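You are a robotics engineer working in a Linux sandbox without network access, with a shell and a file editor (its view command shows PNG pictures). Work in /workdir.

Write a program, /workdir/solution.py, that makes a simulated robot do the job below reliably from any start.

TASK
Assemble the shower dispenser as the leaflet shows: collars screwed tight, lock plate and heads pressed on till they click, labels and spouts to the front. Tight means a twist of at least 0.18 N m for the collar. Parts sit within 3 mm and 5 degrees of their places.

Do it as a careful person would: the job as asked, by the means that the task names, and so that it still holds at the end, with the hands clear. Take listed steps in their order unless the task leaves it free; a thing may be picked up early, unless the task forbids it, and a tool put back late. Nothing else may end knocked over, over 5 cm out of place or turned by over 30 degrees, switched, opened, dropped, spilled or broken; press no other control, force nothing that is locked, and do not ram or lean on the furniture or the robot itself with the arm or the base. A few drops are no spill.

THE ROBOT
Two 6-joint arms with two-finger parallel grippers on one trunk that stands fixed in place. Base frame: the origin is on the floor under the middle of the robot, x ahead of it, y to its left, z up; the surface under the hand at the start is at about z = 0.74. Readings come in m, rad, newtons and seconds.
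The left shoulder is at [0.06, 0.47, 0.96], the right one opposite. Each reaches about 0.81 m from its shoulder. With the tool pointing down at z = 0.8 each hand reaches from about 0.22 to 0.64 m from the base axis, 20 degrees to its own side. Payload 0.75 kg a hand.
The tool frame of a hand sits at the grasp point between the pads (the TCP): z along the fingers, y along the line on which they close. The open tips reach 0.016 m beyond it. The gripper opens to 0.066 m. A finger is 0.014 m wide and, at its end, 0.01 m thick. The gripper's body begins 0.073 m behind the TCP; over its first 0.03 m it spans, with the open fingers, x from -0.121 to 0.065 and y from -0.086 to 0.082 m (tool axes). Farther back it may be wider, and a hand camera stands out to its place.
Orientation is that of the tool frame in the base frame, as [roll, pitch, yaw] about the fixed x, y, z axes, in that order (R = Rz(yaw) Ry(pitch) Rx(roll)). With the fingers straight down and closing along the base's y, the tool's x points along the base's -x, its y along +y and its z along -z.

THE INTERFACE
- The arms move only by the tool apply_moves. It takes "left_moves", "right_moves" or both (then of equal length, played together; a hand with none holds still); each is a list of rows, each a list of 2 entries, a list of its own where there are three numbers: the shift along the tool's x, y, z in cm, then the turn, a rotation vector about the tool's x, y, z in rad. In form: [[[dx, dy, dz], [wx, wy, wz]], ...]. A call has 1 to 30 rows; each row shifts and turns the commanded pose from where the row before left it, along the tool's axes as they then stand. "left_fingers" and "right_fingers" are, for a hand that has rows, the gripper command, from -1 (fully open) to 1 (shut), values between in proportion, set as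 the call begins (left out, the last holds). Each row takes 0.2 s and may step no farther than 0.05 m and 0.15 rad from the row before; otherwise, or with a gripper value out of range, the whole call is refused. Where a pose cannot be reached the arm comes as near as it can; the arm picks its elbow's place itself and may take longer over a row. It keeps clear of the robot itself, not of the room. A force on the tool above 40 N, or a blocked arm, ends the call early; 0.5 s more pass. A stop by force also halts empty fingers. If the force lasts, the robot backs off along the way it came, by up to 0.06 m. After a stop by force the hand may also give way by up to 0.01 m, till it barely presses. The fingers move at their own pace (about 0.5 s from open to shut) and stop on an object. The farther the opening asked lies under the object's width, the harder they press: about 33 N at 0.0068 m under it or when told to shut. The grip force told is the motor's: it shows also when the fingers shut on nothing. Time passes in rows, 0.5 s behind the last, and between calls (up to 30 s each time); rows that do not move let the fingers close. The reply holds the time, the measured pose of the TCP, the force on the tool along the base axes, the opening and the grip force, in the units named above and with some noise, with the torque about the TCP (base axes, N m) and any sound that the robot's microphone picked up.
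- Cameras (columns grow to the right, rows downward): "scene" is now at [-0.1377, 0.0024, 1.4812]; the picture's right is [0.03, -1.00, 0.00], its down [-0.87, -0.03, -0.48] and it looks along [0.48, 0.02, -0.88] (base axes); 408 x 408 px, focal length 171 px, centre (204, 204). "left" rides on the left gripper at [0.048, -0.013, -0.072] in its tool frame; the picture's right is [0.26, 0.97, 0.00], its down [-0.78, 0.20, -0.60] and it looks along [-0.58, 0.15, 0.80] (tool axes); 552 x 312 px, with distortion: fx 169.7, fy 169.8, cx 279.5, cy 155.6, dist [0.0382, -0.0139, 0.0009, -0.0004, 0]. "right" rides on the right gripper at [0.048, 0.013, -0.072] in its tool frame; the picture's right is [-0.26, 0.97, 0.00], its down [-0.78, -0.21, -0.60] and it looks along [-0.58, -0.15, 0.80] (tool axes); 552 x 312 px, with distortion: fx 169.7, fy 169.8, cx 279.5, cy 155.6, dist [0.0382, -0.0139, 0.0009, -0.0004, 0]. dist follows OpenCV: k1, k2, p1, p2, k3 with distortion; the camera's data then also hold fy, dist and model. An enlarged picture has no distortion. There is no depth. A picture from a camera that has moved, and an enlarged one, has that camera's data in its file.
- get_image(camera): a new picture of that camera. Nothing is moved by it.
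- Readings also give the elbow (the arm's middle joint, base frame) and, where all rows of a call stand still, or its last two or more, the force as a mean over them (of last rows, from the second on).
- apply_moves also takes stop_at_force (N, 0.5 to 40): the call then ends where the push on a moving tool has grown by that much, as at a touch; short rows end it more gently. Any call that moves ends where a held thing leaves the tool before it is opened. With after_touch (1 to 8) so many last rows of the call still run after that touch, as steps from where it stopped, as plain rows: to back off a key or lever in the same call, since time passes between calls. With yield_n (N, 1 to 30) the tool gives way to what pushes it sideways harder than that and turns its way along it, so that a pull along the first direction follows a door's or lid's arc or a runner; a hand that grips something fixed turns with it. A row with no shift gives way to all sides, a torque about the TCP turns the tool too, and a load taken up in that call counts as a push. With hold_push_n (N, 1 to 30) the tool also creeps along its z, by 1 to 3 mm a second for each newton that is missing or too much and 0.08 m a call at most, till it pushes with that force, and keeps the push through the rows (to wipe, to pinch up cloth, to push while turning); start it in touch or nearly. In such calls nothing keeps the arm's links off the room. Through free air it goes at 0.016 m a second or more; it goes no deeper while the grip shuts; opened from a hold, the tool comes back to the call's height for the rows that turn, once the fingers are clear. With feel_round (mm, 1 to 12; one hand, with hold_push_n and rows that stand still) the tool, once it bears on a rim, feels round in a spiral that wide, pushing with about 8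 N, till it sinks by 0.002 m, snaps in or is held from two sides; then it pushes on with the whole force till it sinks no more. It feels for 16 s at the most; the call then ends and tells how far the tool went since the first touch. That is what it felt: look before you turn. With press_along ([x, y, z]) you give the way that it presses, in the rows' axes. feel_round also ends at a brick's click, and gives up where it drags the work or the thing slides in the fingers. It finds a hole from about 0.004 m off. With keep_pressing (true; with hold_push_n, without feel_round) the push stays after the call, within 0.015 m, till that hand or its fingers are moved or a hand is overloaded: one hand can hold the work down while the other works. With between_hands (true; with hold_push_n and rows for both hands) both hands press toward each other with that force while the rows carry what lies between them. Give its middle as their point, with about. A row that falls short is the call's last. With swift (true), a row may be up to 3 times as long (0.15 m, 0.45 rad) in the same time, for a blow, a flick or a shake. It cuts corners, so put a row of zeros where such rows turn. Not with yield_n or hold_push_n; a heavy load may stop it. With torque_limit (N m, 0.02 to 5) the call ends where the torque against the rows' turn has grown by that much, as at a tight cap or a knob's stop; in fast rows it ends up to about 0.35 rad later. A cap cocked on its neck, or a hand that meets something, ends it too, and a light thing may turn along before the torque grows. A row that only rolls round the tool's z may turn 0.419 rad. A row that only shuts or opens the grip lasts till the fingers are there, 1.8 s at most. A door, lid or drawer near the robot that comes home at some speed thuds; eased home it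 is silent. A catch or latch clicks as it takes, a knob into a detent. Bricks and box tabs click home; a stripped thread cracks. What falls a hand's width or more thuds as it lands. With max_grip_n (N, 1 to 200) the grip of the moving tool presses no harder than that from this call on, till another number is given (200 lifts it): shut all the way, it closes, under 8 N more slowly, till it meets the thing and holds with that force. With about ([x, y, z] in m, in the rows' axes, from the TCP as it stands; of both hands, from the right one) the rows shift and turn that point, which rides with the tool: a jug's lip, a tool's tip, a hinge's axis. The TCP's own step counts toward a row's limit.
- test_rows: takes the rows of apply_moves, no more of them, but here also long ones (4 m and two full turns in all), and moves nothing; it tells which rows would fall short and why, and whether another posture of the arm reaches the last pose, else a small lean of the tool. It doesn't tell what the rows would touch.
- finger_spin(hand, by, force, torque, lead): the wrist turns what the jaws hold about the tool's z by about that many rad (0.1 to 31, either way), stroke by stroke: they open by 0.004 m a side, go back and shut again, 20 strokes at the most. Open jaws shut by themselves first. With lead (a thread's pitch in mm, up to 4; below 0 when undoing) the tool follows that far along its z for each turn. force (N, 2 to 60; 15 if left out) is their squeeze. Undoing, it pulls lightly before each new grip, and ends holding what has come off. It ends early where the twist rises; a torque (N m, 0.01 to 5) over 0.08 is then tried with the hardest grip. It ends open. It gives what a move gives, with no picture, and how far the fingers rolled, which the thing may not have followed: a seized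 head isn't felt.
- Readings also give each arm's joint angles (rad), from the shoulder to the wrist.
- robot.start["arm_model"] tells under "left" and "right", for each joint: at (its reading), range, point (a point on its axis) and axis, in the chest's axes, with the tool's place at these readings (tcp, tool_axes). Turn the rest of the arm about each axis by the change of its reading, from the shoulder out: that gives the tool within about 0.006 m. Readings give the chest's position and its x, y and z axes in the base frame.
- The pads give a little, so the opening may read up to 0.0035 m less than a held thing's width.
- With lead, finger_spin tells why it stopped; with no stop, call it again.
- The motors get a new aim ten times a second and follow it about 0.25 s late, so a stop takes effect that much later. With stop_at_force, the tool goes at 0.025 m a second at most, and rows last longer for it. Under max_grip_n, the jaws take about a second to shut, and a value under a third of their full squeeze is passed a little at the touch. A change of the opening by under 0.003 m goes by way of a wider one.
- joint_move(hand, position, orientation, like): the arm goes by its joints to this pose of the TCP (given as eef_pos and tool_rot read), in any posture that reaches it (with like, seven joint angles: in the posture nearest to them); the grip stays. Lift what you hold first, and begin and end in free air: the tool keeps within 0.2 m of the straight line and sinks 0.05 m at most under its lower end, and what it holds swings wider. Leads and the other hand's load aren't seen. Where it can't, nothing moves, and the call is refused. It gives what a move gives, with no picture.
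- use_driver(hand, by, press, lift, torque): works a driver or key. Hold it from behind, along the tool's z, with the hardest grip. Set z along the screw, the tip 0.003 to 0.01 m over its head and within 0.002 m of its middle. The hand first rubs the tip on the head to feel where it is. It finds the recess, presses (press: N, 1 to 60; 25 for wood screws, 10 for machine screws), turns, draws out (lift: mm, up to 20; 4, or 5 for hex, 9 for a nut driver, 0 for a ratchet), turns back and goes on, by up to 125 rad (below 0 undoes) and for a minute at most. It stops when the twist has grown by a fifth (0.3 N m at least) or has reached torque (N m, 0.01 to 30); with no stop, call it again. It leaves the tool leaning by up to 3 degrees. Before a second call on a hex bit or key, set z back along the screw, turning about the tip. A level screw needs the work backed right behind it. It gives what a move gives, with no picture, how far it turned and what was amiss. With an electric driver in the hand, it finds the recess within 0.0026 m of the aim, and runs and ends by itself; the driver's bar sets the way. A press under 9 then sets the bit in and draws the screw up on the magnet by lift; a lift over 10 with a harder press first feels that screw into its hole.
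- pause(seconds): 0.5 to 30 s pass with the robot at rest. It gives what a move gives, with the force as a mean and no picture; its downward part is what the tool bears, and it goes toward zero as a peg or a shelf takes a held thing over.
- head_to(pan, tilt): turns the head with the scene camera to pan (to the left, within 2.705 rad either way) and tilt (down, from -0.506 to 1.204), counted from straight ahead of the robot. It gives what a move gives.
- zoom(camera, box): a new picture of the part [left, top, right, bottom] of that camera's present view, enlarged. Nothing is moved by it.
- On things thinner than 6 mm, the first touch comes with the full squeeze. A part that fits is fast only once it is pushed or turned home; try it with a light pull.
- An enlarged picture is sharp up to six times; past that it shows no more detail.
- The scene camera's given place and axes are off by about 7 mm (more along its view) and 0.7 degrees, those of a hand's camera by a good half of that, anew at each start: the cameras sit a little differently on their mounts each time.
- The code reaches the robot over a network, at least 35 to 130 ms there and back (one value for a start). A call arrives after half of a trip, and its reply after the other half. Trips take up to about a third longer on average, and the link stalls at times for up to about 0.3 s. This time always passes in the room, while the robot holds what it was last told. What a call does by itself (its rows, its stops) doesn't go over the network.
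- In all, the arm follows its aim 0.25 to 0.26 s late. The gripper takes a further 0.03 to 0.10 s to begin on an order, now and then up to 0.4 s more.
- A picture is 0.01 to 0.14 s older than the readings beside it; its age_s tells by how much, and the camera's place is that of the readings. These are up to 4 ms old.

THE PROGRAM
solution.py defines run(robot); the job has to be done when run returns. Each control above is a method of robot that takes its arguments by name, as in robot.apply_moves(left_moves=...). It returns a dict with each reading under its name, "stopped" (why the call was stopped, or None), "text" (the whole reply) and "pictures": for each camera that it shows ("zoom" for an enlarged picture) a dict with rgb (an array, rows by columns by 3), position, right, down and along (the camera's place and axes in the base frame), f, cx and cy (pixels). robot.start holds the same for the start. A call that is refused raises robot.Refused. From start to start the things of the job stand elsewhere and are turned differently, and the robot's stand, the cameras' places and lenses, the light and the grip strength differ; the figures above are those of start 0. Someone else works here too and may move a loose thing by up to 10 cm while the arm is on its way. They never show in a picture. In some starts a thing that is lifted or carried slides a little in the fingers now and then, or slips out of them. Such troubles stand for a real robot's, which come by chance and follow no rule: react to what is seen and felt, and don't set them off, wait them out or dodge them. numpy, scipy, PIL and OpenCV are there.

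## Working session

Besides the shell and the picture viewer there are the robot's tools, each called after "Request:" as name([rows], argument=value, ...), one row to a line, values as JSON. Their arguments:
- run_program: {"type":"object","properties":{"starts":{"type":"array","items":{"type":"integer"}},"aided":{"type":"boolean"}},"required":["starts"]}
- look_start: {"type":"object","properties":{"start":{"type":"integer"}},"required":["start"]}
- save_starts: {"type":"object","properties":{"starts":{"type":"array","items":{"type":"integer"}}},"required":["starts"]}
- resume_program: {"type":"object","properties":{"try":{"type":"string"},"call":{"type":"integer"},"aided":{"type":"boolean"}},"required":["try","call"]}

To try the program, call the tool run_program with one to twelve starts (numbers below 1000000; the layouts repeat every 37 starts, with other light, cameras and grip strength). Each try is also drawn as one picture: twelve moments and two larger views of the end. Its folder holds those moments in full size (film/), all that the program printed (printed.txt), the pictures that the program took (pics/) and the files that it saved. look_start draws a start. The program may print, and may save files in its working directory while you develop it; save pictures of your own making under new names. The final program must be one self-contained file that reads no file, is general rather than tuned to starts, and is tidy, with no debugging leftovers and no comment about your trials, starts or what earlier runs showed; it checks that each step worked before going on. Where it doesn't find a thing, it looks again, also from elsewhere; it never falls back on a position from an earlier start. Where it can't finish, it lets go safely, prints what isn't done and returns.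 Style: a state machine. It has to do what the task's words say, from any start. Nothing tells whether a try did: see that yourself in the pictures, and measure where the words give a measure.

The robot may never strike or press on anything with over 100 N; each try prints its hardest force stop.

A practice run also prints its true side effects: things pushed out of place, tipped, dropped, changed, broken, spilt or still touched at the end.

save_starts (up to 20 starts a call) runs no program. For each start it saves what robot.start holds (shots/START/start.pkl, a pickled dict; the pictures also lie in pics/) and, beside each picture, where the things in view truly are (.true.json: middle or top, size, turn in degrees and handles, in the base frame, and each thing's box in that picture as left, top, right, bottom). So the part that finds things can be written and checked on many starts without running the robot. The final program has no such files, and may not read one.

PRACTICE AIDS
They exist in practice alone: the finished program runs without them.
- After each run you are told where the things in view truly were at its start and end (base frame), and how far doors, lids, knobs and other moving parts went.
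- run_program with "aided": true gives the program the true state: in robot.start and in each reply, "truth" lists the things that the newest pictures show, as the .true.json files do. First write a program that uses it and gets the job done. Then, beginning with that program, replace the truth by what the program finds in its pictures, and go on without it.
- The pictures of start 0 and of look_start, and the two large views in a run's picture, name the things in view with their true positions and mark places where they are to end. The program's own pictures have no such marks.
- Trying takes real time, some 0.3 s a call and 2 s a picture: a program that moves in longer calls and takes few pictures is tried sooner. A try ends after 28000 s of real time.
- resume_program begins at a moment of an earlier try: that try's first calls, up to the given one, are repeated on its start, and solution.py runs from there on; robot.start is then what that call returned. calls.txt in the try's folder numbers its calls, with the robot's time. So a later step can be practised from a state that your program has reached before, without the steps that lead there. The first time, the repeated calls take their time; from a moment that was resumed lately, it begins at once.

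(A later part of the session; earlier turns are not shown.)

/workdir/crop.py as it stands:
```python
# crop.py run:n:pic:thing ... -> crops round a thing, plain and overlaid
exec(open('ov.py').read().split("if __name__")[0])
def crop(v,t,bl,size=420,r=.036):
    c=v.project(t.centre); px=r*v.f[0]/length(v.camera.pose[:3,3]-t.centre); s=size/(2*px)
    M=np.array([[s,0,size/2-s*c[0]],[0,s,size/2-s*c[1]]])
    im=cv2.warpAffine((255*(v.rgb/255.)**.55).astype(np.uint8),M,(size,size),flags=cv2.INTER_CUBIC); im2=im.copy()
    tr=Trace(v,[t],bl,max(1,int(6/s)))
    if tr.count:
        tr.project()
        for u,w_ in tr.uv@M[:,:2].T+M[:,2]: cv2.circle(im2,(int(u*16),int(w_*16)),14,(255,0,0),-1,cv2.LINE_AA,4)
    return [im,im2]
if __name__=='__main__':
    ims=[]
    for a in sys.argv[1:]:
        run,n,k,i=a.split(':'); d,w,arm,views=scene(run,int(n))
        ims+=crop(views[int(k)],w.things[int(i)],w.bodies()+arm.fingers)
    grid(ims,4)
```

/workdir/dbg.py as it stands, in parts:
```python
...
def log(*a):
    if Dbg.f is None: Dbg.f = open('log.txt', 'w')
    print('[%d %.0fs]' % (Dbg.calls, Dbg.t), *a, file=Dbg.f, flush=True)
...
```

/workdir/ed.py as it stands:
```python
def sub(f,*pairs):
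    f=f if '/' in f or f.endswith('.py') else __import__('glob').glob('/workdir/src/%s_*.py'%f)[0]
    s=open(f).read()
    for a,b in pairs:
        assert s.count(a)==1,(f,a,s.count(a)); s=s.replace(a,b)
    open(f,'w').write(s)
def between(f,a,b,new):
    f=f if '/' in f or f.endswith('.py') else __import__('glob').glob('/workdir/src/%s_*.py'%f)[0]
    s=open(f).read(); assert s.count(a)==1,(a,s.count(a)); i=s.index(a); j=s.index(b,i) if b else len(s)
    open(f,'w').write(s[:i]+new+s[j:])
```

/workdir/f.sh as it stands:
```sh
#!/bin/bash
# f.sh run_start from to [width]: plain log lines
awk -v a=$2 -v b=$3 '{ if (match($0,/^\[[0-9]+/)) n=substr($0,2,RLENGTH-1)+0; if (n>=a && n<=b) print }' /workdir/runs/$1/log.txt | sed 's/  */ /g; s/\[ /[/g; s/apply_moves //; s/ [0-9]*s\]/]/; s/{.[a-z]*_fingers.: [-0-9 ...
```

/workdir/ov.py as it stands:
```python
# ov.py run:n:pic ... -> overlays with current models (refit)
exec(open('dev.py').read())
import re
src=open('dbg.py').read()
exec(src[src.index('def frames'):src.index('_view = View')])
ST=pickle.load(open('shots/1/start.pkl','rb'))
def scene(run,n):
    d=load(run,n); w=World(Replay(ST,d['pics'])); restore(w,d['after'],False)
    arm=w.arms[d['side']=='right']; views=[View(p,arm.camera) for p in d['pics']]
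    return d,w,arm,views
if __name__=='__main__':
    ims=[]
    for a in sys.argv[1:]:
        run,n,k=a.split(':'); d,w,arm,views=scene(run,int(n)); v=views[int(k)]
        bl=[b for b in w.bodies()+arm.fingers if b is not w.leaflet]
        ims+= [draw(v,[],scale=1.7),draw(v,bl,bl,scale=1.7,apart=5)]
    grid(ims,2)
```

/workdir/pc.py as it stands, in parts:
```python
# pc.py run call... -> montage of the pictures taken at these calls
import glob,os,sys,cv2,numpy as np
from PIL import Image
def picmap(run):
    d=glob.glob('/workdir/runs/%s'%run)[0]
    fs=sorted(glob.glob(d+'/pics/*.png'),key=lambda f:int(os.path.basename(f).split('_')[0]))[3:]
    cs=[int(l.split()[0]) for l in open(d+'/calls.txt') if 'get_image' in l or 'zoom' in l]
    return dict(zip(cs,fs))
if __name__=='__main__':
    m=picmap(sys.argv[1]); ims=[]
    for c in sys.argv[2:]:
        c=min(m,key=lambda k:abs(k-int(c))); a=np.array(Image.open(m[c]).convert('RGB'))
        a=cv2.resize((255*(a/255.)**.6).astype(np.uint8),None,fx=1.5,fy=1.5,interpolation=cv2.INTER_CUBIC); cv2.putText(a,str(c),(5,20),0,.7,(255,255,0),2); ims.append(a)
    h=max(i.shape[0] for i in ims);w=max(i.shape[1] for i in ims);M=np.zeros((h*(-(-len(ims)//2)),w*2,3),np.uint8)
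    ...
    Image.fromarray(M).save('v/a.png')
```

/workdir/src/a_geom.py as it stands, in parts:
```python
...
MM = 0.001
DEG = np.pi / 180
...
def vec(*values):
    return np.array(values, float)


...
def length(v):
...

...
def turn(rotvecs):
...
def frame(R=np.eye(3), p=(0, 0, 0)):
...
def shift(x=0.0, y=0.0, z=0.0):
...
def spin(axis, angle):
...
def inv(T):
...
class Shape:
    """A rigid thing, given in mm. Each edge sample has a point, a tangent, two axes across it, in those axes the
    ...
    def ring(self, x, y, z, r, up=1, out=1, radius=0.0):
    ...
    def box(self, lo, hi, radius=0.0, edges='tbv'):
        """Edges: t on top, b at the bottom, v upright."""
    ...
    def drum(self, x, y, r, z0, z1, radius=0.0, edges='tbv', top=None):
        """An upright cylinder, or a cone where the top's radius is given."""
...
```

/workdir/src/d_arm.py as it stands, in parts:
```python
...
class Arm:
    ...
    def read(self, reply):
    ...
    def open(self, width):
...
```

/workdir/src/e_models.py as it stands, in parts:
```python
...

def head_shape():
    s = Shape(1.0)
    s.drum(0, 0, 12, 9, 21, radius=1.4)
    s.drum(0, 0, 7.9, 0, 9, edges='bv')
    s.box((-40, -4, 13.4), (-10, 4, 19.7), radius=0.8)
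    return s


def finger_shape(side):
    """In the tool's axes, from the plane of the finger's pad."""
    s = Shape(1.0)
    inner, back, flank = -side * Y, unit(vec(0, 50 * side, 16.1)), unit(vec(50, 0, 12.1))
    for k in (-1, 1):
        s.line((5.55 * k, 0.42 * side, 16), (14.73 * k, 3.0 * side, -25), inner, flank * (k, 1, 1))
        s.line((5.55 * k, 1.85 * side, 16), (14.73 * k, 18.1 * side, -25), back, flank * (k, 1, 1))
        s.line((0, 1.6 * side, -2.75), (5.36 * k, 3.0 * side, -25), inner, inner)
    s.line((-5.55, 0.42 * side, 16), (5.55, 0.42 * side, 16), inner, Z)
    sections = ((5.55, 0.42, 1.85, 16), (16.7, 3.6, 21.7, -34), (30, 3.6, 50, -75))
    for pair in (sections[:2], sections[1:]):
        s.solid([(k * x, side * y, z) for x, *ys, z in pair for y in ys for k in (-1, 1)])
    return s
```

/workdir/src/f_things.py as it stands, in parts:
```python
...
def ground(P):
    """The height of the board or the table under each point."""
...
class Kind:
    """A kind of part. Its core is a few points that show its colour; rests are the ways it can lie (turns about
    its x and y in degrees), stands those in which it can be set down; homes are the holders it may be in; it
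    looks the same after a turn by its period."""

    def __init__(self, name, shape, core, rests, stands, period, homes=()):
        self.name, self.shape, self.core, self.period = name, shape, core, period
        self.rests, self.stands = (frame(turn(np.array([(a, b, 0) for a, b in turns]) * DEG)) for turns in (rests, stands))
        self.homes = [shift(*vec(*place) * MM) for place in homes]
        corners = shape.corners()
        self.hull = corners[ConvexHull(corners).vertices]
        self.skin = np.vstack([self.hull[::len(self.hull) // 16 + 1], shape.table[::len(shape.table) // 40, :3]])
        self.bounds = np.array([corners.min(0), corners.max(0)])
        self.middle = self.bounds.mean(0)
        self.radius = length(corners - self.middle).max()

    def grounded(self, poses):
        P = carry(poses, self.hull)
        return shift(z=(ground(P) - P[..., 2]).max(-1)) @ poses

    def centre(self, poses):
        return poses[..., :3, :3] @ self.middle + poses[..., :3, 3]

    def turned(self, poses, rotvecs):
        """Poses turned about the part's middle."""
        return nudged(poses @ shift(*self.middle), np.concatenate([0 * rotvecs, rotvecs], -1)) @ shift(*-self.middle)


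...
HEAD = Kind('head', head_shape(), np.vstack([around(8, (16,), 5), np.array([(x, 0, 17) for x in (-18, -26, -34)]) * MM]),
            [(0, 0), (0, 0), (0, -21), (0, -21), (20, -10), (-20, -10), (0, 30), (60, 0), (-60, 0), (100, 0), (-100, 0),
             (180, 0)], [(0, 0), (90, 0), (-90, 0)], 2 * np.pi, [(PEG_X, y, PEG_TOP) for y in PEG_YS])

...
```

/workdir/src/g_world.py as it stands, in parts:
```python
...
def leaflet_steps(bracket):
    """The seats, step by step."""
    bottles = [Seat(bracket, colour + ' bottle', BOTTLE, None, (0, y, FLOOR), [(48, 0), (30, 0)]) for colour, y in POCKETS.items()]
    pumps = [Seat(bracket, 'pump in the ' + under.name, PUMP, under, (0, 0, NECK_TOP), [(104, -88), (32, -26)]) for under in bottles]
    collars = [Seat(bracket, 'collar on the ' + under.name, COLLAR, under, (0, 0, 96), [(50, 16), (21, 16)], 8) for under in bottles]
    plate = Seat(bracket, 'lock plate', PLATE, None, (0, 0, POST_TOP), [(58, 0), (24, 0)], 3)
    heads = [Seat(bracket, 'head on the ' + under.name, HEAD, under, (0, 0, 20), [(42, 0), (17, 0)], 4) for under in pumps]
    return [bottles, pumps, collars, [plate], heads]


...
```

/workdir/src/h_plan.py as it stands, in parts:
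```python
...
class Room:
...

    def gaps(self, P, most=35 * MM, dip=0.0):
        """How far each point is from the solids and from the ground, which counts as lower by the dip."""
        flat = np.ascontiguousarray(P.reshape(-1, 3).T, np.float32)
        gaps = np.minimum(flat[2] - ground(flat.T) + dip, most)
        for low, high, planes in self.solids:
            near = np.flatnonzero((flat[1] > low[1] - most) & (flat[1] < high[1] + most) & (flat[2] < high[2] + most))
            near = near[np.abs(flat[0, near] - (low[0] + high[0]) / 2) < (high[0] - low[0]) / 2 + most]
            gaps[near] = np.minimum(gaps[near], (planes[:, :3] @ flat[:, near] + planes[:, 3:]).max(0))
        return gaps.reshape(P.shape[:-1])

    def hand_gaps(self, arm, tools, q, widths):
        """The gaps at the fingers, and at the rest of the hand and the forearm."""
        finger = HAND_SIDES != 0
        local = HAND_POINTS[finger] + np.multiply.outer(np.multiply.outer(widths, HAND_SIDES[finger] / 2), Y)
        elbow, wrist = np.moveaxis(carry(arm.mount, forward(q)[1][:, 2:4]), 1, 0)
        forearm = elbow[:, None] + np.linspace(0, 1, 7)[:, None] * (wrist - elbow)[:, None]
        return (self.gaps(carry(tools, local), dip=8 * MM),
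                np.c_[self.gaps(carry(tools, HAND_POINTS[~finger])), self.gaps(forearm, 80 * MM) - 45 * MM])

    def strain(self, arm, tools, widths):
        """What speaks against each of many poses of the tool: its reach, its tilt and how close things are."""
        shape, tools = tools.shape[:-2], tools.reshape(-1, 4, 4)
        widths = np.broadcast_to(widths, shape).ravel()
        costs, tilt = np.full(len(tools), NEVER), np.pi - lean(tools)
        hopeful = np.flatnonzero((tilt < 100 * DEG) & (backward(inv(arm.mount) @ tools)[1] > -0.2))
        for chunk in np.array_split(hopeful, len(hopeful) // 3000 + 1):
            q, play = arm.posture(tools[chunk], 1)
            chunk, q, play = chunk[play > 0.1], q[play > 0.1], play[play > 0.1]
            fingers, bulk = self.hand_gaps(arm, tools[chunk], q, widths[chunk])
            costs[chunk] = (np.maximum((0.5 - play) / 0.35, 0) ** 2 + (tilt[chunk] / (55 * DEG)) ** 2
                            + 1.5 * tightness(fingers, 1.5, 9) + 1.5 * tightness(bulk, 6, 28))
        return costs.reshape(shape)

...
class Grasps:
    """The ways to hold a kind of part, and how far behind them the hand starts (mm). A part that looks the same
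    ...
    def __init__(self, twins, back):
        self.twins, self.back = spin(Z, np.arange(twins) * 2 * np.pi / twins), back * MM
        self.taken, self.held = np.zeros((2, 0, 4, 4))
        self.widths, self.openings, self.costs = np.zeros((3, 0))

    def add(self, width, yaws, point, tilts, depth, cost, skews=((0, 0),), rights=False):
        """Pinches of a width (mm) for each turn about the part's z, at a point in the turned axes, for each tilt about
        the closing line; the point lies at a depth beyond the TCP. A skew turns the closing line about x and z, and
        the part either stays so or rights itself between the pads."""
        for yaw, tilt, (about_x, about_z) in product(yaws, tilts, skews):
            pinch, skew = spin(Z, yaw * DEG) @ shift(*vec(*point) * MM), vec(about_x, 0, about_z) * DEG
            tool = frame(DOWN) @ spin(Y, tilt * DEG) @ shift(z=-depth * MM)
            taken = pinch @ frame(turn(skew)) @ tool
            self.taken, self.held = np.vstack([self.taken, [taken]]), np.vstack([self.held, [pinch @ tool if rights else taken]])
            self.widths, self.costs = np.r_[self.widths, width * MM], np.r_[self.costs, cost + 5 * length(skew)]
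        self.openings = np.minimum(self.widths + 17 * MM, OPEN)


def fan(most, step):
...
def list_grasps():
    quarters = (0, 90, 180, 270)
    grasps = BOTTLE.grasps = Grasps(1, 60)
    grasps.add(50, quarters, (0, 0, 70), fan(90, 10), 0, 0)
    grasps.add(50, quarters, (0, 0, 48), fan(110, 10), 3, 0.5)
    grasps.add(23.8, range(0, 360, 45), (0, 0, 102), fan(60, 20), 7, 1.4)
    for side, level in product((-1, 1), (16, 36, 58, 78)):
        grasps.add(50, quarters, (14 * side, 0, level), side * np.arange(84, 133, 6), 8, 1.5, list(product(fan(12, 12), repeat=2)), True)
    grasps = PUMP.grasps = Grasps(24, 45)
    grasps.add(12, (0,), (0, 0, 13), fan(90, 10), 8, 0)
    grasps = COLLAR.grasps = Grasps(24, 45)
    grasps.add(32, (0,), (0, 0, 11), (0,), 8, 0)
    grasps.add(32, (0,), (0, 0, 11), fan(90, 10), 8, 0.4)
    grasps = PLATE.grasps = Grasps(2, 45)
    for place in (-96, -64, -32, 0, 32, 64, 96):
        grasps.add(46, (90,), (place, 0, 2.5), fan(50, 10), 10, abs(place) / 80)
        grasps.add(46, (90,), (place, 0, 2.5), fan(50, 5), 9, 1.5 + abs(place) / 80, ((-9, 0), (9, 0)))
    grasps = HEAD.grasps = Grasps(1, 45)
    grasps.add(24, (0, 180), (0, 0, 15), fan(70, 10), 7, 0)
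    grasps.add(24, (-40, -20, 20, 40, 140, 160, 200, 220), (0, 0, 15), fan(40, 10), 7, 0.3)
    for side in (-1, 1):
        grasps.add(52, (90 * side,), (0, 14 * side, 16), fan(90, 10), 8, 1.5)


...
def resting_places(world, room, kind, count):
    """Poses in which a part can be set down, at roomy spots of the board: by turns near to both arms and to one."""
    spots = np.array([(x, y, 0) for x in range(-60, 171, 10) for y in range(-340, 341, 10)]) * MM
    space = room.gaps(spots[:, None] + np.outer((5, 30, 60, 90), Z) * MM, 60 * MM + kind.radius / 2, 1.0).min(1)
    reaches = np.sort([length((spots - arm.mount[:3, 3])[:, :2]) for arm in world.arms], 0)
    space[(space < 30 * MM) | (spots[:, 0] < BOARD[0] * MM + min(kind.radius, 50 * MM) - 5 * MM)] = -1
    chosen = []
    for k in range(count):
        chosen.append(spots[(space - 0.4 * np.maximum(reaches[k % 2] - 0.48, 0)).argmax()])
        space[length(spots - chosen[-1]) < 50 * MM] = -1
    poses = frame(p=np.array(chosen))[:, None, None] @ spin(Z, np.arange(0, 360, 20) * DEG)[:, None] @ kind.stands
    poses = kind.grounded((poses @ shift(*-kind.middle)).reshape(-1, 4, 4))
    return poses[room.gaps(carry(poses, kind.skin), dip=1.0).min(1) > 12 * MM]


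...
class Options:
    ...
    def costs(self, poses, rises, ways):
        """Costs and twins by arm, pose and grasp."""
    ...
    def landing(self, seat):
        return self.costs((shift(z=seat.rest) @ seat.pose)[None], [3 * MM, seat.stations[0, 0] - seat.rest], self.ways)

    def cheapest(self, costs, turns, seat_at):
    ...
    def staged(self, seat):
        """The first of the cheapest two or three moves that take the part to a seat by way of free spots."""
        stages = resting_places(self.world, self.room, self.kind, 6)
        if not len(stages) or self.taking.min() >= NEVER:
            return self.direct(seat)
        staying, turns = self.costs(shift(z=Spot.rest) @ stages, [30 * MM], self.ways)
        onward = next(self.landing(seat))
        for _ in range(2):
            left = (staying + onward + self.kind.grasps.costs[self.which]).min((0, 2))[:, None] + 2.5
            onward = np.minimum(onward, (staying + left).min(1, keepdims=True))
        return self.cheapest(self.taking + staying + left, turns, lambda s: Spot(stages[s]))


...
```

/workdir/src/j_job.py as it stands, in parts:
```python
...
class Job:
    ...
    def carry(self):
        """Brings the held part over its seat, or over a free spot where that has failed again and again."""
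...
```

```bash
cd /workdir && ./f.sh 027_start11 237 314 190 | grep -v "^\[[0-9]*\] [lr] [0-9]* F.*g 0 $" | grep -v "True True\|SURVEY" | head -70; python crop.py 027_start11:33:1:12 027_start11:39:1:12 027_start11:42:1:12 027_start11:47:1:12
```

```text
[237] glide True [-0.2 0.3 35. 0. 0. 0. ] -> [-0.9 0.9 1. 0. 0.2 0.1]
[237] MISFIT collar on the blue bottle True [0.1 0.2 0.1]
[237] STATE take 
[237] MOVE cost 4.09 right head STAGE from [141.6 -373. 19. ] z [0.2 0.5 -0.8] x [-0.4 -0.7 -0.6] to [-69.1 -184. 21.1] z [-0.2 0.4 -0.9] x [-0.4 0.8 0.5] w 24.0
[242] LOOK 33 right tool [130.9 -390.3 50.4] moved [0.1 2.4 0.3 0.3 -0.1 0.6] board 0.75 166 br [0.2 0.3 0. ]
[242] head cr 0.29 c[143.3 -358.7 24.2] yaw -82.7 lean 64.0 TRUE c[157. -364. 10.] yaw 73.0 tilt 95 err [-13.7 5.3 14.2] 
[244] LOOK 34 right tool [131. -390.2 49.6] moved [0. 0.1 -0.9 -0.1 0.1 0. ] board 0.76 169 br [-0. 0.3 -0.1]
[244] head cr 0.32 c[152. -376.8 15.8] yaw -168.9 lean 105.2 TRUE c[157. -364. 10.] yaw 73.0 tilt 95 err [-5. -12.8 5.8] 
[244] STATE survey head
[252] True False orange bottle cr 0.75 c[319.9 291.4 13. ] yaw 165.3 lean 90.6 TRUE c[317. 290. 15.] yaw -106.0 tilt 90 err [2.9 1.4 -2. ] [0. 0. 0. 0.]
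[252] True False pump cr 0.65 c[170.6 300.4 66. ] yaw -0.0 lean 0.6 TRUE c[170. 300. 66.] yaw 0.0 tilt 0 err [0.6 0.4 0. ] 
[252] True False head cr 0.76 c[140.1 -220.5 11. ] yaw 112.5 lean 4.4 TRUE c[140. -221. 10.] yaw 112.0 tilt 0 err [0.1 0.5 1. ] 
[252] False False head cr 0.08 c[152. -376.8 15.8] yaw -168.9 lean 105.2 TRUE c[157. -364. 10.] yaw 73.0 tilt 95 err [-5. -12.8 5.8] 
[252] STATE search head
[255] LOOK 35 right tool [67.4 -317.9 159.1] moved [0. 0.1 1.4 -0.1 0.5 -0. ] board 0.82 268 br [1. -1.5 -0.1]
[255] STATE search head
[258] LOOK 36 right tool [222.8 -345.1 132.2] moved [1.3 -0.6 0.3 -0.3 0.7 0.3] board 0.83 89 br [0.9 -1.7 -0.1]
[258] STATE inspect head
[259] STATE check head
[261] RELOCATED head [-1.4 2.6 -8.2 0.1 0.2 -2.2]
[261] LOOK 37 right tool [134.7 -332. 96.6] moved [-1.4 -0.3 -0. 0.3 -0.4 -0.1] board 0.80 160 br [0.9 -1.7 -0.1]
[261] head cr 0.16 c[150.1 -280.1 -6.7] yaw -9.1 lean 21.5 TRUE c[146. -275. 22.] yaw 0.0 tilt 0 err [4.1 -5.1 -28.7] 
[263] LOOK 38 right tool [134.4 -332.1 97.3] moved [-0.3 -0.1 0.6 -0. 0. 0. ] board 0.82 168 br [0.9 -1.7 -0.1]
[263] head cr 0.35 c[145.1 -285.6 10. ] yaw -1.7 lean 31.0 TRUE c[146. -275. 22.] yaw 0.0 tilt 0 err [-0.9 -10.6 -12. ] 
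[263] STATE survey head
[271] True False orange bottle cr 0.75 c[319.9 291.4 13. ] yaw 165.3 lean 90.6 TRUE c[317. 290. 15.] yaw -106.0 tilt 90 err [2.9 1.4 -2. ] [0. 0. 0. 0.]
[271] True False pump cr 0.65 c[170.6 300.4 66. ] yaw -0.0 lean 0.6 TRUE c[170. 300. 66.] yaw 0.0 tilt 0 err [0.6 0.4 0. ] 
[271] True False head cr 0.76 c[140.1 -220.5 11. ] yaw 112.5 lean 4.4 TRUE c[140. -221. 10.] yaw 112.0 tilt 0 err [0.1 0.5 1. ] 
[271] False False head cr 0.11 c[145.1 -285.6 10. ] yaw -1.7 lean 31.0 TRUE c[146. -275. 22.] yaw 0.0 tilt 0 err [-0.9 -10.6 -12. ] 
[271] STATE search head
[275] LOOK 39 left tool [3. -168.3 107.4] moved [-0.1 -0.7 0.1 0. 0.1 0.3] board 0.75 246 br [0.5 -1.2 -0.1]
[275] STATE inspect head
[276] STATE check head
[278] RELOCATED head [-0.3 -0.2 0.4 2.2 -1.5 -2.5]
[278] LOOK 40 left tool [1.7 -181.7 155.6] moved [-0.5 0. 1. -0.2 0.1 0.2] board 0.64 205 br [0.5 -0.9 -0.3]
[278] head cr 0.59 c[148.1 -351.7 20.6] yaw -133.1 lean 48.9 TRUE c[157. -364. 10.] yaw 73.0 tilt 95 err [-8.9 12.3 10.6] 
[278] STATE take 
[278] MOVE cost 4.45 right head STAGE from [134.2 -357.4 25.8] z [0.2 -0.4 -0.9] x [1. -0.1 0.3] to [-71.5 -188.2 21.1] z [-0.2 0.4 -0.9] x [0.4 -0.8 -0.5] w 24.0
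[282] RELOCATED head [0.4 2.5 -3.7 -2.5 -2.5 -7.5]
[282] LOOK 41 right tool [118.1 -343.1 61.3] moved [-0.8 0.4 0.3 -0.3 -0.1 0. ] board 0.84 187 br [0.5 -0.9 -0.3]
[282] head cr 0.11 c[149.4 -349.2 15.7] yaw -140.5 lean 51.6 TRUE c[157. -364. 10.] yaw 73.0 tilt 95 err [-7.6 14.8 5.7] 
[284] LOOK 42 right tool [117.9 -343.5 59.8] moved [-0.2 -0.4 -1.5 -0.2 -0. -0. ] board 0.85 182 br [0.5 -0.9 -0.3]
[284] head cr 0.76 c[156.6 -362.7 9.5] yaw -171.7 lean 94.2 TRUE c[157. -364. 10.] yaw 73.0 tilt 95 err [-0.4 1.3 -0.5] 
[284] STATE inspect head
[285] STATE check head
[287] LOOK 43 right tool [168.5 -291.9 115.6] moved [-0.2 -0.2 0.7 0. 0.1 -0.1] board 0.75 289 br [1.3 -1.1 0. ]
[287] head cr 0.59 c[146.3 -275.2 23.2] yaw -0.3 lean 1.8 TRUE c[146. -275. 22.] yaw 0.0 tilt 0 err [0.3 -0.2 1.2] 
[287] STATE inspect head
[288] STATE check head
[290] RELOCATED head [-0.4 -1.5 1.3 -2.1 1.8 -0.8]
[290] LOOK 44 right tool [141.3 -270.3 106.5] moved [-0.5 -0.2 0.4 0.1 -0.3 -0.1] board 0.67 253 br [1.3 -1.1 -0. ]
[290] head cr 0.74 c[139.8 -223.8 14.6] yaw 110.7 lean 3.0 TRUE c[140. -221. 10.] yaw 112.0 tilt 0 err [-0.2 -2.8 4.6] 
[290] STATE inspect head
[291] STATE check head
[293] LOOK 45 right tool [151.8 -388.8 109.2] moved [-1.8 -0. 0.7 0.1 -0.1 -0. ] board 0.75 320 br [1.3 -1.1 -0. ]
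[293] head cr 0.73 c[146.1 -275.5 22.7] yaw 0.3 lean 0.6 TRUE c[146. -275. 22.] yaw 0.0 tilt 0 err [0.1 -0.5 0.7] 
[293] STATE inspect head
[294] STATE check head
[296] RELOCATED head [0.3 2.3 -1.2 2.5 0.6 1.5]
[296] LOOK 46 right tool [68.2 -250.4 108.2] moved [-0.2 0.4 0.5 -0.1 0. -0.1] board 0.80 240 br [1.2 -1.1 -0.1]
[296] head cr 0.77 c[139.9 -220.5 10.6] yaw 111.7 lean 2.0 TRUE c[140. -221. 10.] yaw 112.0 tilt 0 err [-0.1 0.5 0.6] 
[296] STATE take 
[296] MOVE cost 7.09 right head head on the pump in the blue bottle from [158.2 -368.6 17.4] z [-0.2 0. -1. ] x [-0.1 1. 0.1] to [-12.7 -9. 150.3] z [0. 1. -0.] x [-0. -0. -1.] w 52.00000000
[299] LOOK 47 right tool [163.8 -372.4 61.9] moved [-1.6 -0.7 0.8 0. -0.3 0.2] board 0.90 141 br [1.2 -1.1 -0.1]
[299] head cr 0.74 c[156.3 -362.5 9.8] yaw -171.6 lean 93.4 TRUE c[157. -364. 10.] yaw 73.0 tilt 95 err [-0.7 1.5 -0.2] 
[301] settle True [3.7 2. -0.5 -1.1 1.1 0.9] -> [0. 0.1 0.9 -0. -0.3 0.1]
[302] glide True [-6.1 1.5 -29.5 -0. -0.3 0.1] -> [-0.8 2.1 1.3 0.3 0.3 -0.2]
[304] LOOK 48 right tool [161.9 -371.6 29.4] moved [-0.3 -0.5 -0.3 -0.3 -0.3 0.2] board 0.88 118 br [1.2 -1.1 -0.1]
[304] head cr 0.82 c[156.4 -362.6 9.4] yaw -171.9 lean 92.8 TRUE c[157. -364. 10.] yaw 73.0 tilt 95 err [-0.6 1.4 -0.6] 
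[305] settle True [-0.3 2.5 1.3 -0.2 1.2 -0.5] -> [-0.8 -0.2 -3.1 -0.2 0. -0. ]
```

View /workdir/v/a.png

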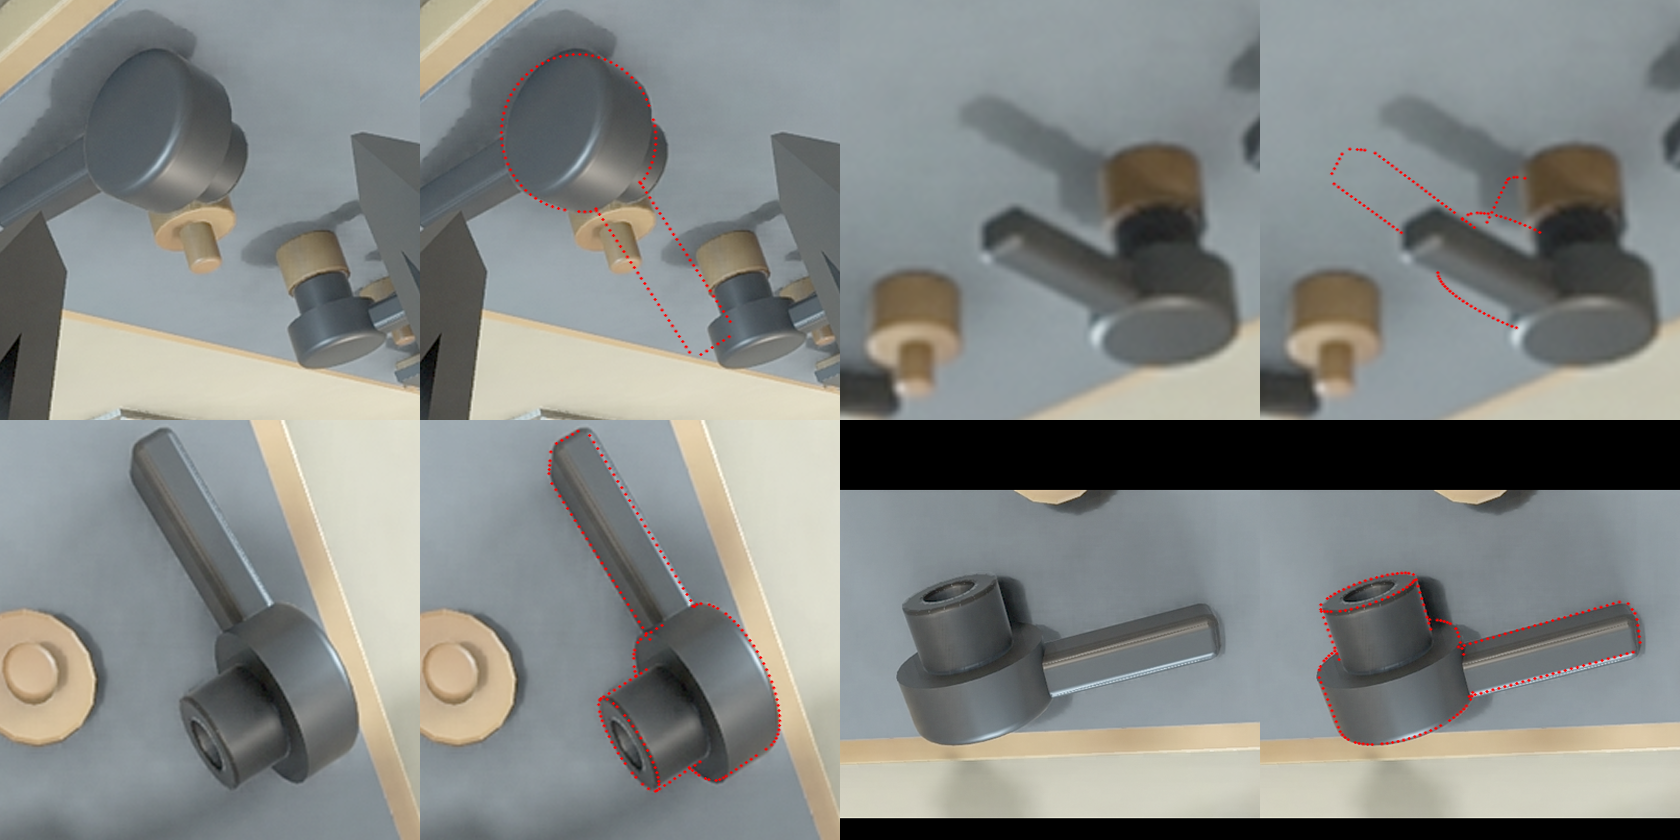

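```bash
cd /workdir && ./f.sh 027_start11 305 312 190; python pc.py 027_start11 298 303; grep -c "" runs/027_start11/calls.txt; ls runs/027_start11/film
```

```text
[305] r 1 F [-24.4 -9.7 2.9] M 0.01 w 65.9 g 0 
[305] settle True [-0.3 2.5 1.3 -0.2 1.2 -0.5] -> [-0.8 -0.2 -3.1 -0.2 0. -0. ]
[306] r 4 F [6. 1.3 10.7] M -0.05 w 65.0 g 0 
[306] glide True [-3.6 0.4 -16.9 -0.2 0. -0. ] -> [-3.4 -1.8 -7.2 -0.1 0.3 0.3]
[307] r 1 F [21.3 8.8 4.1] M -0.03 w 65.8 g 0 
[308] r 1 F [-13.6 -7.1 15. ] M 0.01 w 65.3 g 0 
[309] r 1 F [18.4 6.9 20.8] M -0.03 w 65.3 g 0 
[310] r 1 F [18.9 8.1 25. ] M -0.00 w 65.3 g 0 
[310] settle False [-3.4 -1.8 -7.2 -0.1 0.3 0.3] -> [-2.9 -1.4 -6.1 -0.4 0.9 -0.2]
[311] BRACKET [-9. -2. 0.] -1.0
[311] r 4 {'max_grip_n': 200, 'right_fingers': 1.0} F [-5.8 -3.4 19.9] M 0.06 w 23.2 g 32 
[311] TROUBLE Trouble('the head did not come into the fingers')
[311] STATE recover head
[312] r 3 F [4.4 -0.1 27.9] M -0.09 w 35.3 g 0 
365
00_0s.png
01_14s.png
02_61s.png
03_84s.png
04_113s.png
05_143s.png
06_197s.png
07_255s.png
08_318s.png
09_400s.png
10_520s.png
11_556s.png
```

View /workdir/v/a.png

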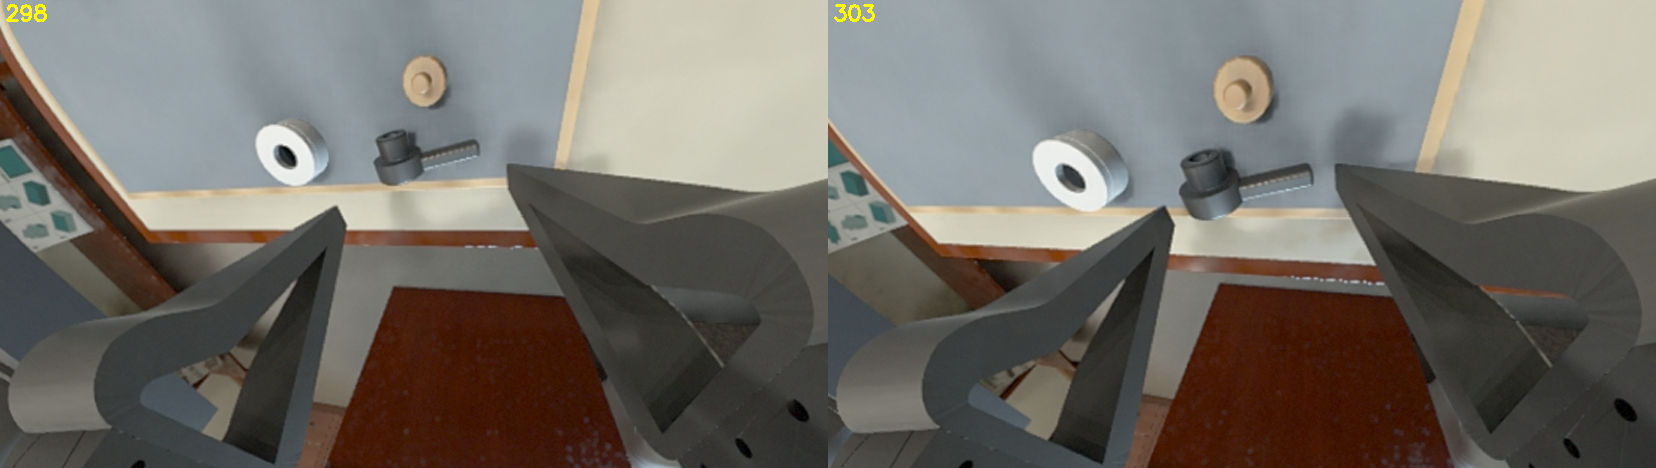

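```bash
cd /workdir && cp -r src bak/s4 && python - <<'EOF'
from ed import *
between('e','def head_shape','def finger_shape','''def head_shape():
    s = Shape(1.0)
    s.drum(0, 0, 12.28, 10, 21, radius=1.7, edges='tv')
    s.ring(0, 0, 10, 12.28, -1)
    s.drum(0, 0, 7.74, 0, 10, edges='bv')
    s.ring(0, 0, 0, 3.9, -1, -1)
    s.box((-39.6, -4.06, 13), (-10, 4.06, 19.45), radius=0.3)
    return s


''')
sub('f',("""        self.rests, self.stands = (frame(turn(np.array([(a, b, 0) for a, b in turns]) * DEG)) for turns in (rests, stands))
""","""        self.rests, self.stands = (spin(Y, np.array(turns)[:, 1] * DEG) @ spin(X, np.array(turns)[:, 0] * DEG)
                                   for turns in (rests, stands))
"""),
("(turns about\n    its x and y in degrees)","(turns about\n    x and then y, in degrees)"),
("""            [(0, 0), (0, 0), (0, -21), (0, -21), (20, -10), (-20, -10), (0, 30), (60, 0), (-60, 0), (100, 0), (-100, 0),
             (180, 0)], [(0, 0), (90, 0), (-90, 0)], 2 * np.pi,""","""            [(0, 0), (0, -21), (93, -12), (-93, -12)] * 2 + [(20, -10), (-20, -10), (0, 30), (50, -20), (-50, -20), (180, 0)],
            [(0, 0), (90, -12), (-90, -12)], 2 * np.pi,"""))
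sub('g',("""under, (0, 0, 20), [(42, 0), (17, 0)], 4)""","""under, (0, 0, 21.5), [(42, 0), (18, 0)], 3.5)"""))
sub('h',("""    def gaps(self, P, most=35 * MM, dip=0.0):
        \"\"\"How far each point is from the solids and from the ground, which counts as lower by the dip.\"\"\"
        flat = np.ascontiguousarray(P.reshape(-1, 3).T, np.float32)
        gaps = np.minimum(flat[2] - ground(flat.T) + dip, most)
""","""    def gaps(self, P, most=35 * MM, lenience=1):
        \"\"\"How far each point is from the solids and from the ground, where the gap counts so many times.\"\"\"
        flat = np.ascontiguousarray(P.reshape(-1, 3).T, np.float32)
        gaps = np.minimum((flat[2] - ground(flat.T) + 0.01 * MM) * lenience, most)
"""),
("self.gaps(carry(tools, local), dip=8 * MM)","self.gaps(carry(tools, local), lenience=3)"),
("60 * MM + kind.radius / 2, 1.0)","60 * MM + kind.radius / 2, np.inf)"),
("carry(poses, kind.skin), dip=1.0)","carry(poses, kind.skin), lenience=np.inf)"),
("""        self.widths, self.openings, self.costs = np.zeros((3, 0))

    def add(self, width, yaws, point, tilts, depth, cost, skews=((0, 0),), rights=False):""","""        self.widths, self.openings, self.costs, self.risks = np.zeros((4, 0))

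    def add(self, width, yaws, point, tilts, depth, cost, skews=((0, 0),), rights=False, risk=0):"""),
("""        the part either stays so or rights itself between the pads.\"\"\"""","""        the part either stays so or rights itself between the pads. The risk counts where it is put in its seat so.\"\"\""""),
("""np.r_[self.costs, cost + 5 * length(skew)]
""","""np.r_[self.costs, cost + 5 * length(skew)]
            self.risks = np.r_[self.risks, risk]
"""),
("""    grasps = HEAD.grasps = Grasps(1, 45)
    grasps.add(24, (0, 180), (0, 0, 15), fan(70, 10), 7, 0)
    grasps.add(24, (-40, -20, 20, 40, 140, 160, 200, 220), (0, 0, 15), fan(40, 10), 7, 0.3)
    for side in (-1, 1):
        grasps.add(52, (90 * side,), (0, 14 * side, 16), fan(90, 10), 8, 1.5)
""","""        grasps.add(46, (90,), (place, 0, 2.5), (0,), 14.4, 1 + abs(place) / 80)
    grasps = HEAD.grasps = Grasps(1, 45)
    for yaw, risk in ((180, 0), (0, 3)):
        grasps.add(24.5, (yaw,), (0, 0, 15), fan(70, 10), 7, 0, risk=risk)
        grasps.add(24.5, yaw + vec(-40, -20, 20, 40), (0, 0, 15), fan(40, 10), 7, 0.3, risk=risk)
    for side, depth in product((-1, 1), (8, 11)):
        grasps.add(52, (90 * side,), (0, 14 * side, 16), fan(130, 10), depth, depth / 8, product((0,), fan(9, 9)), risk=6)
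"""),
("""        return self.costs((shift(z=seat.rest) @ seat.pose)[None], [3 * MM, seat.stations[0, 0] - seat.rest], self.ways)
""","""        costs, turns = self.costs((shift(z=seat.rest) @ seat.pose)[None], [3 * MM, seat.stations[0, 0] - seat.rest], self.ways)
        return costs + self.kind.grasps.risks[self.which], turns
"""),
("onward = next(self.landing(seat))","onward = self.landing(seat)[0]"),
)
EOF
python - <<'EOF'
exec(open('/workdir/dev.py').read())
g=HEAD.grasps
for i in (7,len(g.taken)//4+30): print(i,g.risks[i],inv(g.taken[i])[:3,:3]@-X)
print(len(g.taken),(g.costs<1.45).sum())
EOF
cat t13.py | head -50
```

```text
7 0.0 [-1.  0.  0.]
136 6.0 [ 0. -1. -0.]
426 210
from dev import *
import json
WS=pickle.load(open('WS.pkl','rb')); ST=pickle.load(open('shots/1/start.pkl','rb'))
def world(n):
    w=World(Replay(ST,[])); tr=[]
    for f in glob.glob(f'shots/{n}/pics/*scene.true.json'): tr+=(lambda j: j if isinstance(j,list) else j['things'])(json.load(open(f)))
    ws=[r for r in WS if int(r[-2:])%37==n]
    if ws: tr=pickle.load(open(ws[0]+'/log.pkl','rb'))['truth']
    B=[vec(*t['centre'][:2],.75) for t in tr if 'bracket' in t['name']][0]
    w.shelf.local=base=shift(*-B); w.leaflet.local=shift(.42,0,-.01)
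    for t in tr:
        if t['name']=='leaflet': w.leaflet.local=shift(*(t['centre']-B)[:2],-.01)@spin(Z,(t['yaw']+90)*DEG)
    for a in w.arms: a.mount=base@a.shoulder; a.locate(a.shoulder@forward(a.parking)[0])
    if ws:
        for t,(t.found,t.sure,t.local,t.credit,_) in zip(w.things,WS[ws[0]][0]):
            t.found=t.found and t.credit>.52 or t.kind is BOTTLE
        w.leaflet.local=WS[ws[0]][3]
    else:
        for k,t in enumerate(w.things):
            c=[x for x in tr if x['name']==(NAME[t.colour] if t.kind is BOTTLE else TRUE[t.kind.name])]
            if t.kind is PUMP: t.local=PUMP.homes[k-4]; t.found=t.sure=True
            elif c:
                tr.remove(c[0]); x=c[0]; R=spin(Z,(x['yaw']+90)*DEG)
                if x['tilt']>30: print('  skip',t.name,x['tilt']); R=R@spin(X,90*DEG)
                t.local=frame(p=x['centre']-B)@R@shift(*-t.kind.middle); t.found=t.sure=True
                if x['tilt']>30: t.local=t.kind.grounded(t.local)
    for t in w.things: t.faces[0]=1; t.sure=True
    fix={0:(0,(291,194,15),(.99,.12,0)),6:(2,(273,168,27),(.965,.03,.26)),21:(0,(271,167,34),(.88,.18,.44)),29:(2,(311,251,15),(.9,.4,0))}
    if n in fix:
        k,c,z=fix[n]; z=unit(vec(*z)); y=unit(np.cross(z,Z)); w.things[k].local=frame(np.c_[np.cross(y,z),y,z],vec(*c)*MM)@shift(*-BOTTLE.middle)
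    return w,B
if __name__=='__main__':
  for n in map(int,sys.argv[1:]):
    w,B=world(n); out=[]; t0=time.time()
    for step in w.steps:
        for i in range(9):
            parts=[t for t in w.things if t.found and not t.seat and any(s.takes(t) for s in step)]
            if not parts: break
            m=best_move(w,parts,step)
            if not m:
                out.append('NONE(%s %s)'%(parts[0].name,parts[0].centre*1e3)); t=parts[0]; s=[s for s in step if s.takes(t)][0]
            else: t,s=m.thing,m.seat; out.append('%s%s%.1f%s'%(t.name[:2],m.arm.side[0].upper(),m.cost,'' if isinstance(s,Seat) else '*'))
            t.local=s.pose
            if isinstance(s,Seat):
                s.fill(t)
                if t.kind is COLLAR:
                    try: a,tilt,f,l=plan_stroke(w,t,None); out.append('(%s %d %.1f)'%(a.side[0],tilt/DEG,f-l))
                    except Trouble: out.append('(NOSTROKE)')
    print(n,B[:2],' '.join(out),'%.0fs'%(time.time()-t0),flush=True)
```

```bash
cd /workdir && python - <<'EOF'
from ed import *
sub('h',("(flat[2] - ground(flat.T) + 0.01 * MM) * lenience","(flat[2] - ground(flat.T)) * lenience"),
("def hand_gaps(self, arm, tools, q, widths):","def hand_gaps(self, arm, tools, q, widths, lenience=1):"),
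("self.gaps(carry(tools, local), lenience=3)","self.gaps(carry(tools, local), lenience=lenience)"),
("self.hand_gaps(arm, tools[chunk], q, widths[chunk])","self.hand_gaps(arm, tools[chunk], q, widths[chunk], 3)"),
("60 * MM + kind.radius / 2, np.inf)","60 * MM + kind.radius / 2, 100)"),
("carry(poses, kind.skin), lenience=np.inf)","carry(poses, kind.skin + 0) + 2 * MM * Z, lenience=100)".replace(" + 0)",")")))
EOF
(python t13.py 0 2 3 6 8 9 11 14 17 > v/p1.txt 2>&1 & python t13.py 18 19 21 24 25 28 29 1 7 > v/p2.txt 2>&1; wait); cat v/p1.txt v/p2.txt | cut -c1-260
grep -h -B3 "max_grip_n" runs/026_*/log.txt runs/027_*/log.txt runs/025_*/log.txt >/dev/null; python - <<'EOF'
import re,glob,numpy as np
out=[]
for f in glob.glob('/workdir/runs/02[5-7]_*/log.txt'):
    L=open(f).read().split('\n'); state=''
    for i,l in enumerate(L):
        if 'STATE' in l: state=l.split('STATE')[1].split()[0]
        if 'max_grip_n' in l and state=='take':
            g=[x for x in L[i-10:i] if 'glide' in x]
            if g:
                a,b=[np.array(x.split(),float) for x in re.findall(r'\[([-0-9. ]+)\]',g[-1].split('glide')[1])]
                out.append(round(b[:3]@a[:3]/np.linalg.norm(a[:3]),1))
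print(sorted(out))
EOF
```

```text
0 [ 0.29 -0.01] blL0.1 orL2.9 grL8.5* grL4.0* grL0.0 puL0.9 puL0.9 puL1.7 coR0.7 (r 0 5.4) coR0.8 (r 0 5.6) coR1.0 (l 0 5.4) plR0.8 heR0.3 heR1.1 heR1.0 73s
2 [0.34 0.09] blL0.0 grL0.0 orL7.8* orL2.9 puL0.8 puL0.9 puL0.9 coR0.7 (l 0 5.6) coR1.7 (l 0 5.4) coR3.1 (l 0 5.4) plL1.1 heR0.2 heR1.7 heR3.5* heL0.9 55s
3 [ 0.4  -0.06] blL1.3 orL3.6 grL10.3* grL2.8 puL1.2 puL1.9 puL3.1 coR0.3 (r 0 5.6) coR0.4 (r 0 5.6) coR0.7 (l 0 5.4) plR1.3 heR0.3 heR0.5 heR0.6 40s
6 [0.4  0.09] blR0.9 grL1.4 orL9.8* orL3.9* orL0.0 puL0.8 puL0.9 puL1.2 coR1.0 (l 0 5.6) coR1.9 (l 0 5.4) coR3.0 (l 0 5.6) plL1.8 heR0.6 heR2.7 heR4.1* heL1.7 72s
8 [0.4  0.09] orL0.0 grL1.4 blL8.0* blL2.9 puL0.9 puL0.9 puL1.2 coR0.9 (l 0 5.6) coR2.4 (l 0 5.4) coR3.4 (l 0 5.6) plL1.8 heR0.8 heR2.9 heR4.5* heL1.3 57s
9 [ 0.29 -0.06] grL0.0 blL1.7 orL2.4 puL0.8 puL1.2 puL2.3 coR0.9 (r 0 5.6) coR0.9 (r 0 5.6) coR1.0 (r 0 5.4) plR0.5 heR0.3 heR0.3 heR0.3 41s
11 [0.4  0.14] grL0.0 blL1.4 orL6.9* orL2.9 puL0.8 puL0.8 puL0.9 coR1.7 (l 0 5.6) coL2.4 (l 0 5.6) coL2.9 (l 0 5.6) plL1.3 heR2.8 heR4.3* heL0.1 50s
14 [0.45 0.09] orL0.1 grL0.2 blL1.0 puL1.2 puL1.2 puL1.5 coR1.7 (l -6 2.9) coR2.7 (l 0 5.6) coR5.4 (l 0 5.6) NONE(plate [165. -30.  16.]) heR1.1 heR4.3* heL1.1 heR4.3* heR1.9 44s
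17 [0.29 0.14] blL0.0 orL1.4 grL9.0* grL4.0 puL0.9 puL0.9 puL0.9 coL0.6 (l 0 5.4) coR1.1 (l 0 5.4) coR2.4 (l 0 5.4) plL0.5 heR1.0 heL3.0 heR6.1* heL1.5 55s
18 [0.24 0.04] blL0.0 grL1.4 orL7.7* orR3.7 puL0.8 puL0.9 puL0.9 coR0.8 (l 0 5.6) coR1.3 (l 0 5.6) coR1.7 (r 0 5.6) plL0.5 heR0.0 heR0.4 heR5.5* heL0.1 71s
19 [ 0.4  -0.01] blR0.1 grL0.3 orL3.8 puL0.8 puL1.3 puL2.3 coR0.4 (r 0 5.6) coR0.6 (r 0 5.4) coR1.7 (l 0 5.6) plR1.5 heR0.2 heR0.3 heR1.7 32s
21 [ 0.4  -0.06] blL1.0 orL2.8 NONE(green bottle [271. 167.  34.]) puL1.2 puL2.0 puL3.1 coR0.2 (r 0 5.6) coR0.4 (r 0 5.6) coR0.9 (l 0 5.4) plR1.3 heR0.3 heR0.3 heR0.6 32s
24 [0.29 0.14] blL0.0 grL0.1 orL1.5 puL0.9 puL0.9 puL0.9 coL0.6 (l 0 5.4) coR0.8 (l 0 5.4) coL1.8 (l 0 5.4) plL0.5 heR1.0 heL5.0 NONE(head [ 139.38 -342.2    15.75]) 33s
25 [0.29 0.04] grL0.0 orL0.0 blL0.1 puL0.8 puL0.8 puL0.9 coR0.4 (r 0 5.6) coR0.6 (l 0 5.6) coR1.7 (l 0 5.6) plL1.0 heR0.2 heR0.3 heR2.6 38s
28 [0.34 0.04] blL0.1 orL0.6 grL5.7* grL0.1 puL0.8 puL0.9 puL1.2 coR0.3 (r 0 5.6) coR0.9 (l 0 5.6) coR1.8 (l 0 5.6) plL1.3 heR0.1 heR0.4 heR3.6* heR1.0 60s
  skip orange bottle 90
29 [ 0.34 -0.06] grL0.0 blR0.0 orL11.6* orL5.5* orR0.4 puL0.9 puL1.7 puL2.4 coR0.6 (r 0 5.6) coR0.8 (l 0 5.6) coR0.8 (r 0 5.6) plR0.8 heR0.2 heR0.3 heR0.3 67s
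1 [ 0.34 -0.06] grL0.0 blL1.7 orL4.0 puL0.9 puL1.7 puL2.4 coR0.7 (r 0 5.6) coR0.7 (r 0 5.6) coR0.8 (l 0 5.6) plR0.8 heR0.2 heR0.3 heR0.3 31s
7 [ 0.4  -0.01] grL0.0 blL0.8 orL1.9 puL0.8 puL1.3 puL2.3 coR0.4 (r 0 5.6) coR0.6 (r 0 5.4) coR1.7 (l 0 5.6) plR1.5 heR0.4 heR0.2 heR1.8 34s
[np.float64(-3.8), np.float64(-1.5), np.float64(-1.3), np.float64(-1.2), np.float64(-1.2), np.float64(-1.0), np.float64(-0.8), np.float64(-0.8), np.float64(-0.6), np.float64(-0.6), np.float64(-0.6), np.float64(-0.4), np.float64(-0.4), np.float64(-0.3), np.float64(-0.3), np.float64(-0.2), np.float64(-0.2), np.float64(-0.2), np.float64(-0.1), np.float64(-0.0), np.float64(0.0), np.float64(0.0), np.float64(0.0), np.float64(0.0), np.float64(0.0), np.float64(0.1), np.float64(0.1), np.float64(0.2), np.float64(0.3), np.float64(0.4), np.float64(0.4), np.float64(0.5), np.float64(0.5), np.float64(0.5), np.float64(0.5), np.float64(0.6), np.float64(0.6), np.float64(0.6), np.float64(0.7), np.float64(0.7), np.float64(0.7), np.float64(0.7), np.float64(0.8), np.float64(0.8), np.float64(0.8), np.float64(0.9), np.float64(0.9), np.float64(0.9), np.float64(0.9), np.float64(1.0), np.float64(1.0), np.float64(1.0), np.float64(1.1), np.float64(1.2), np.float64(1.2), np.float64(1.2), np.float64(1.4), np.float64(1.5), np.float64(1.6), np.float64(1.6), np.float64(1.6), np.float64(1.6), np.float64(1.7), np.float64(1.9), np.float64(2.0), np.float64(2.1), np.float64(2.2), np.float64(3.3), np.float64(4.2), np.float64(7.7), np.float64(12.9)]
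```

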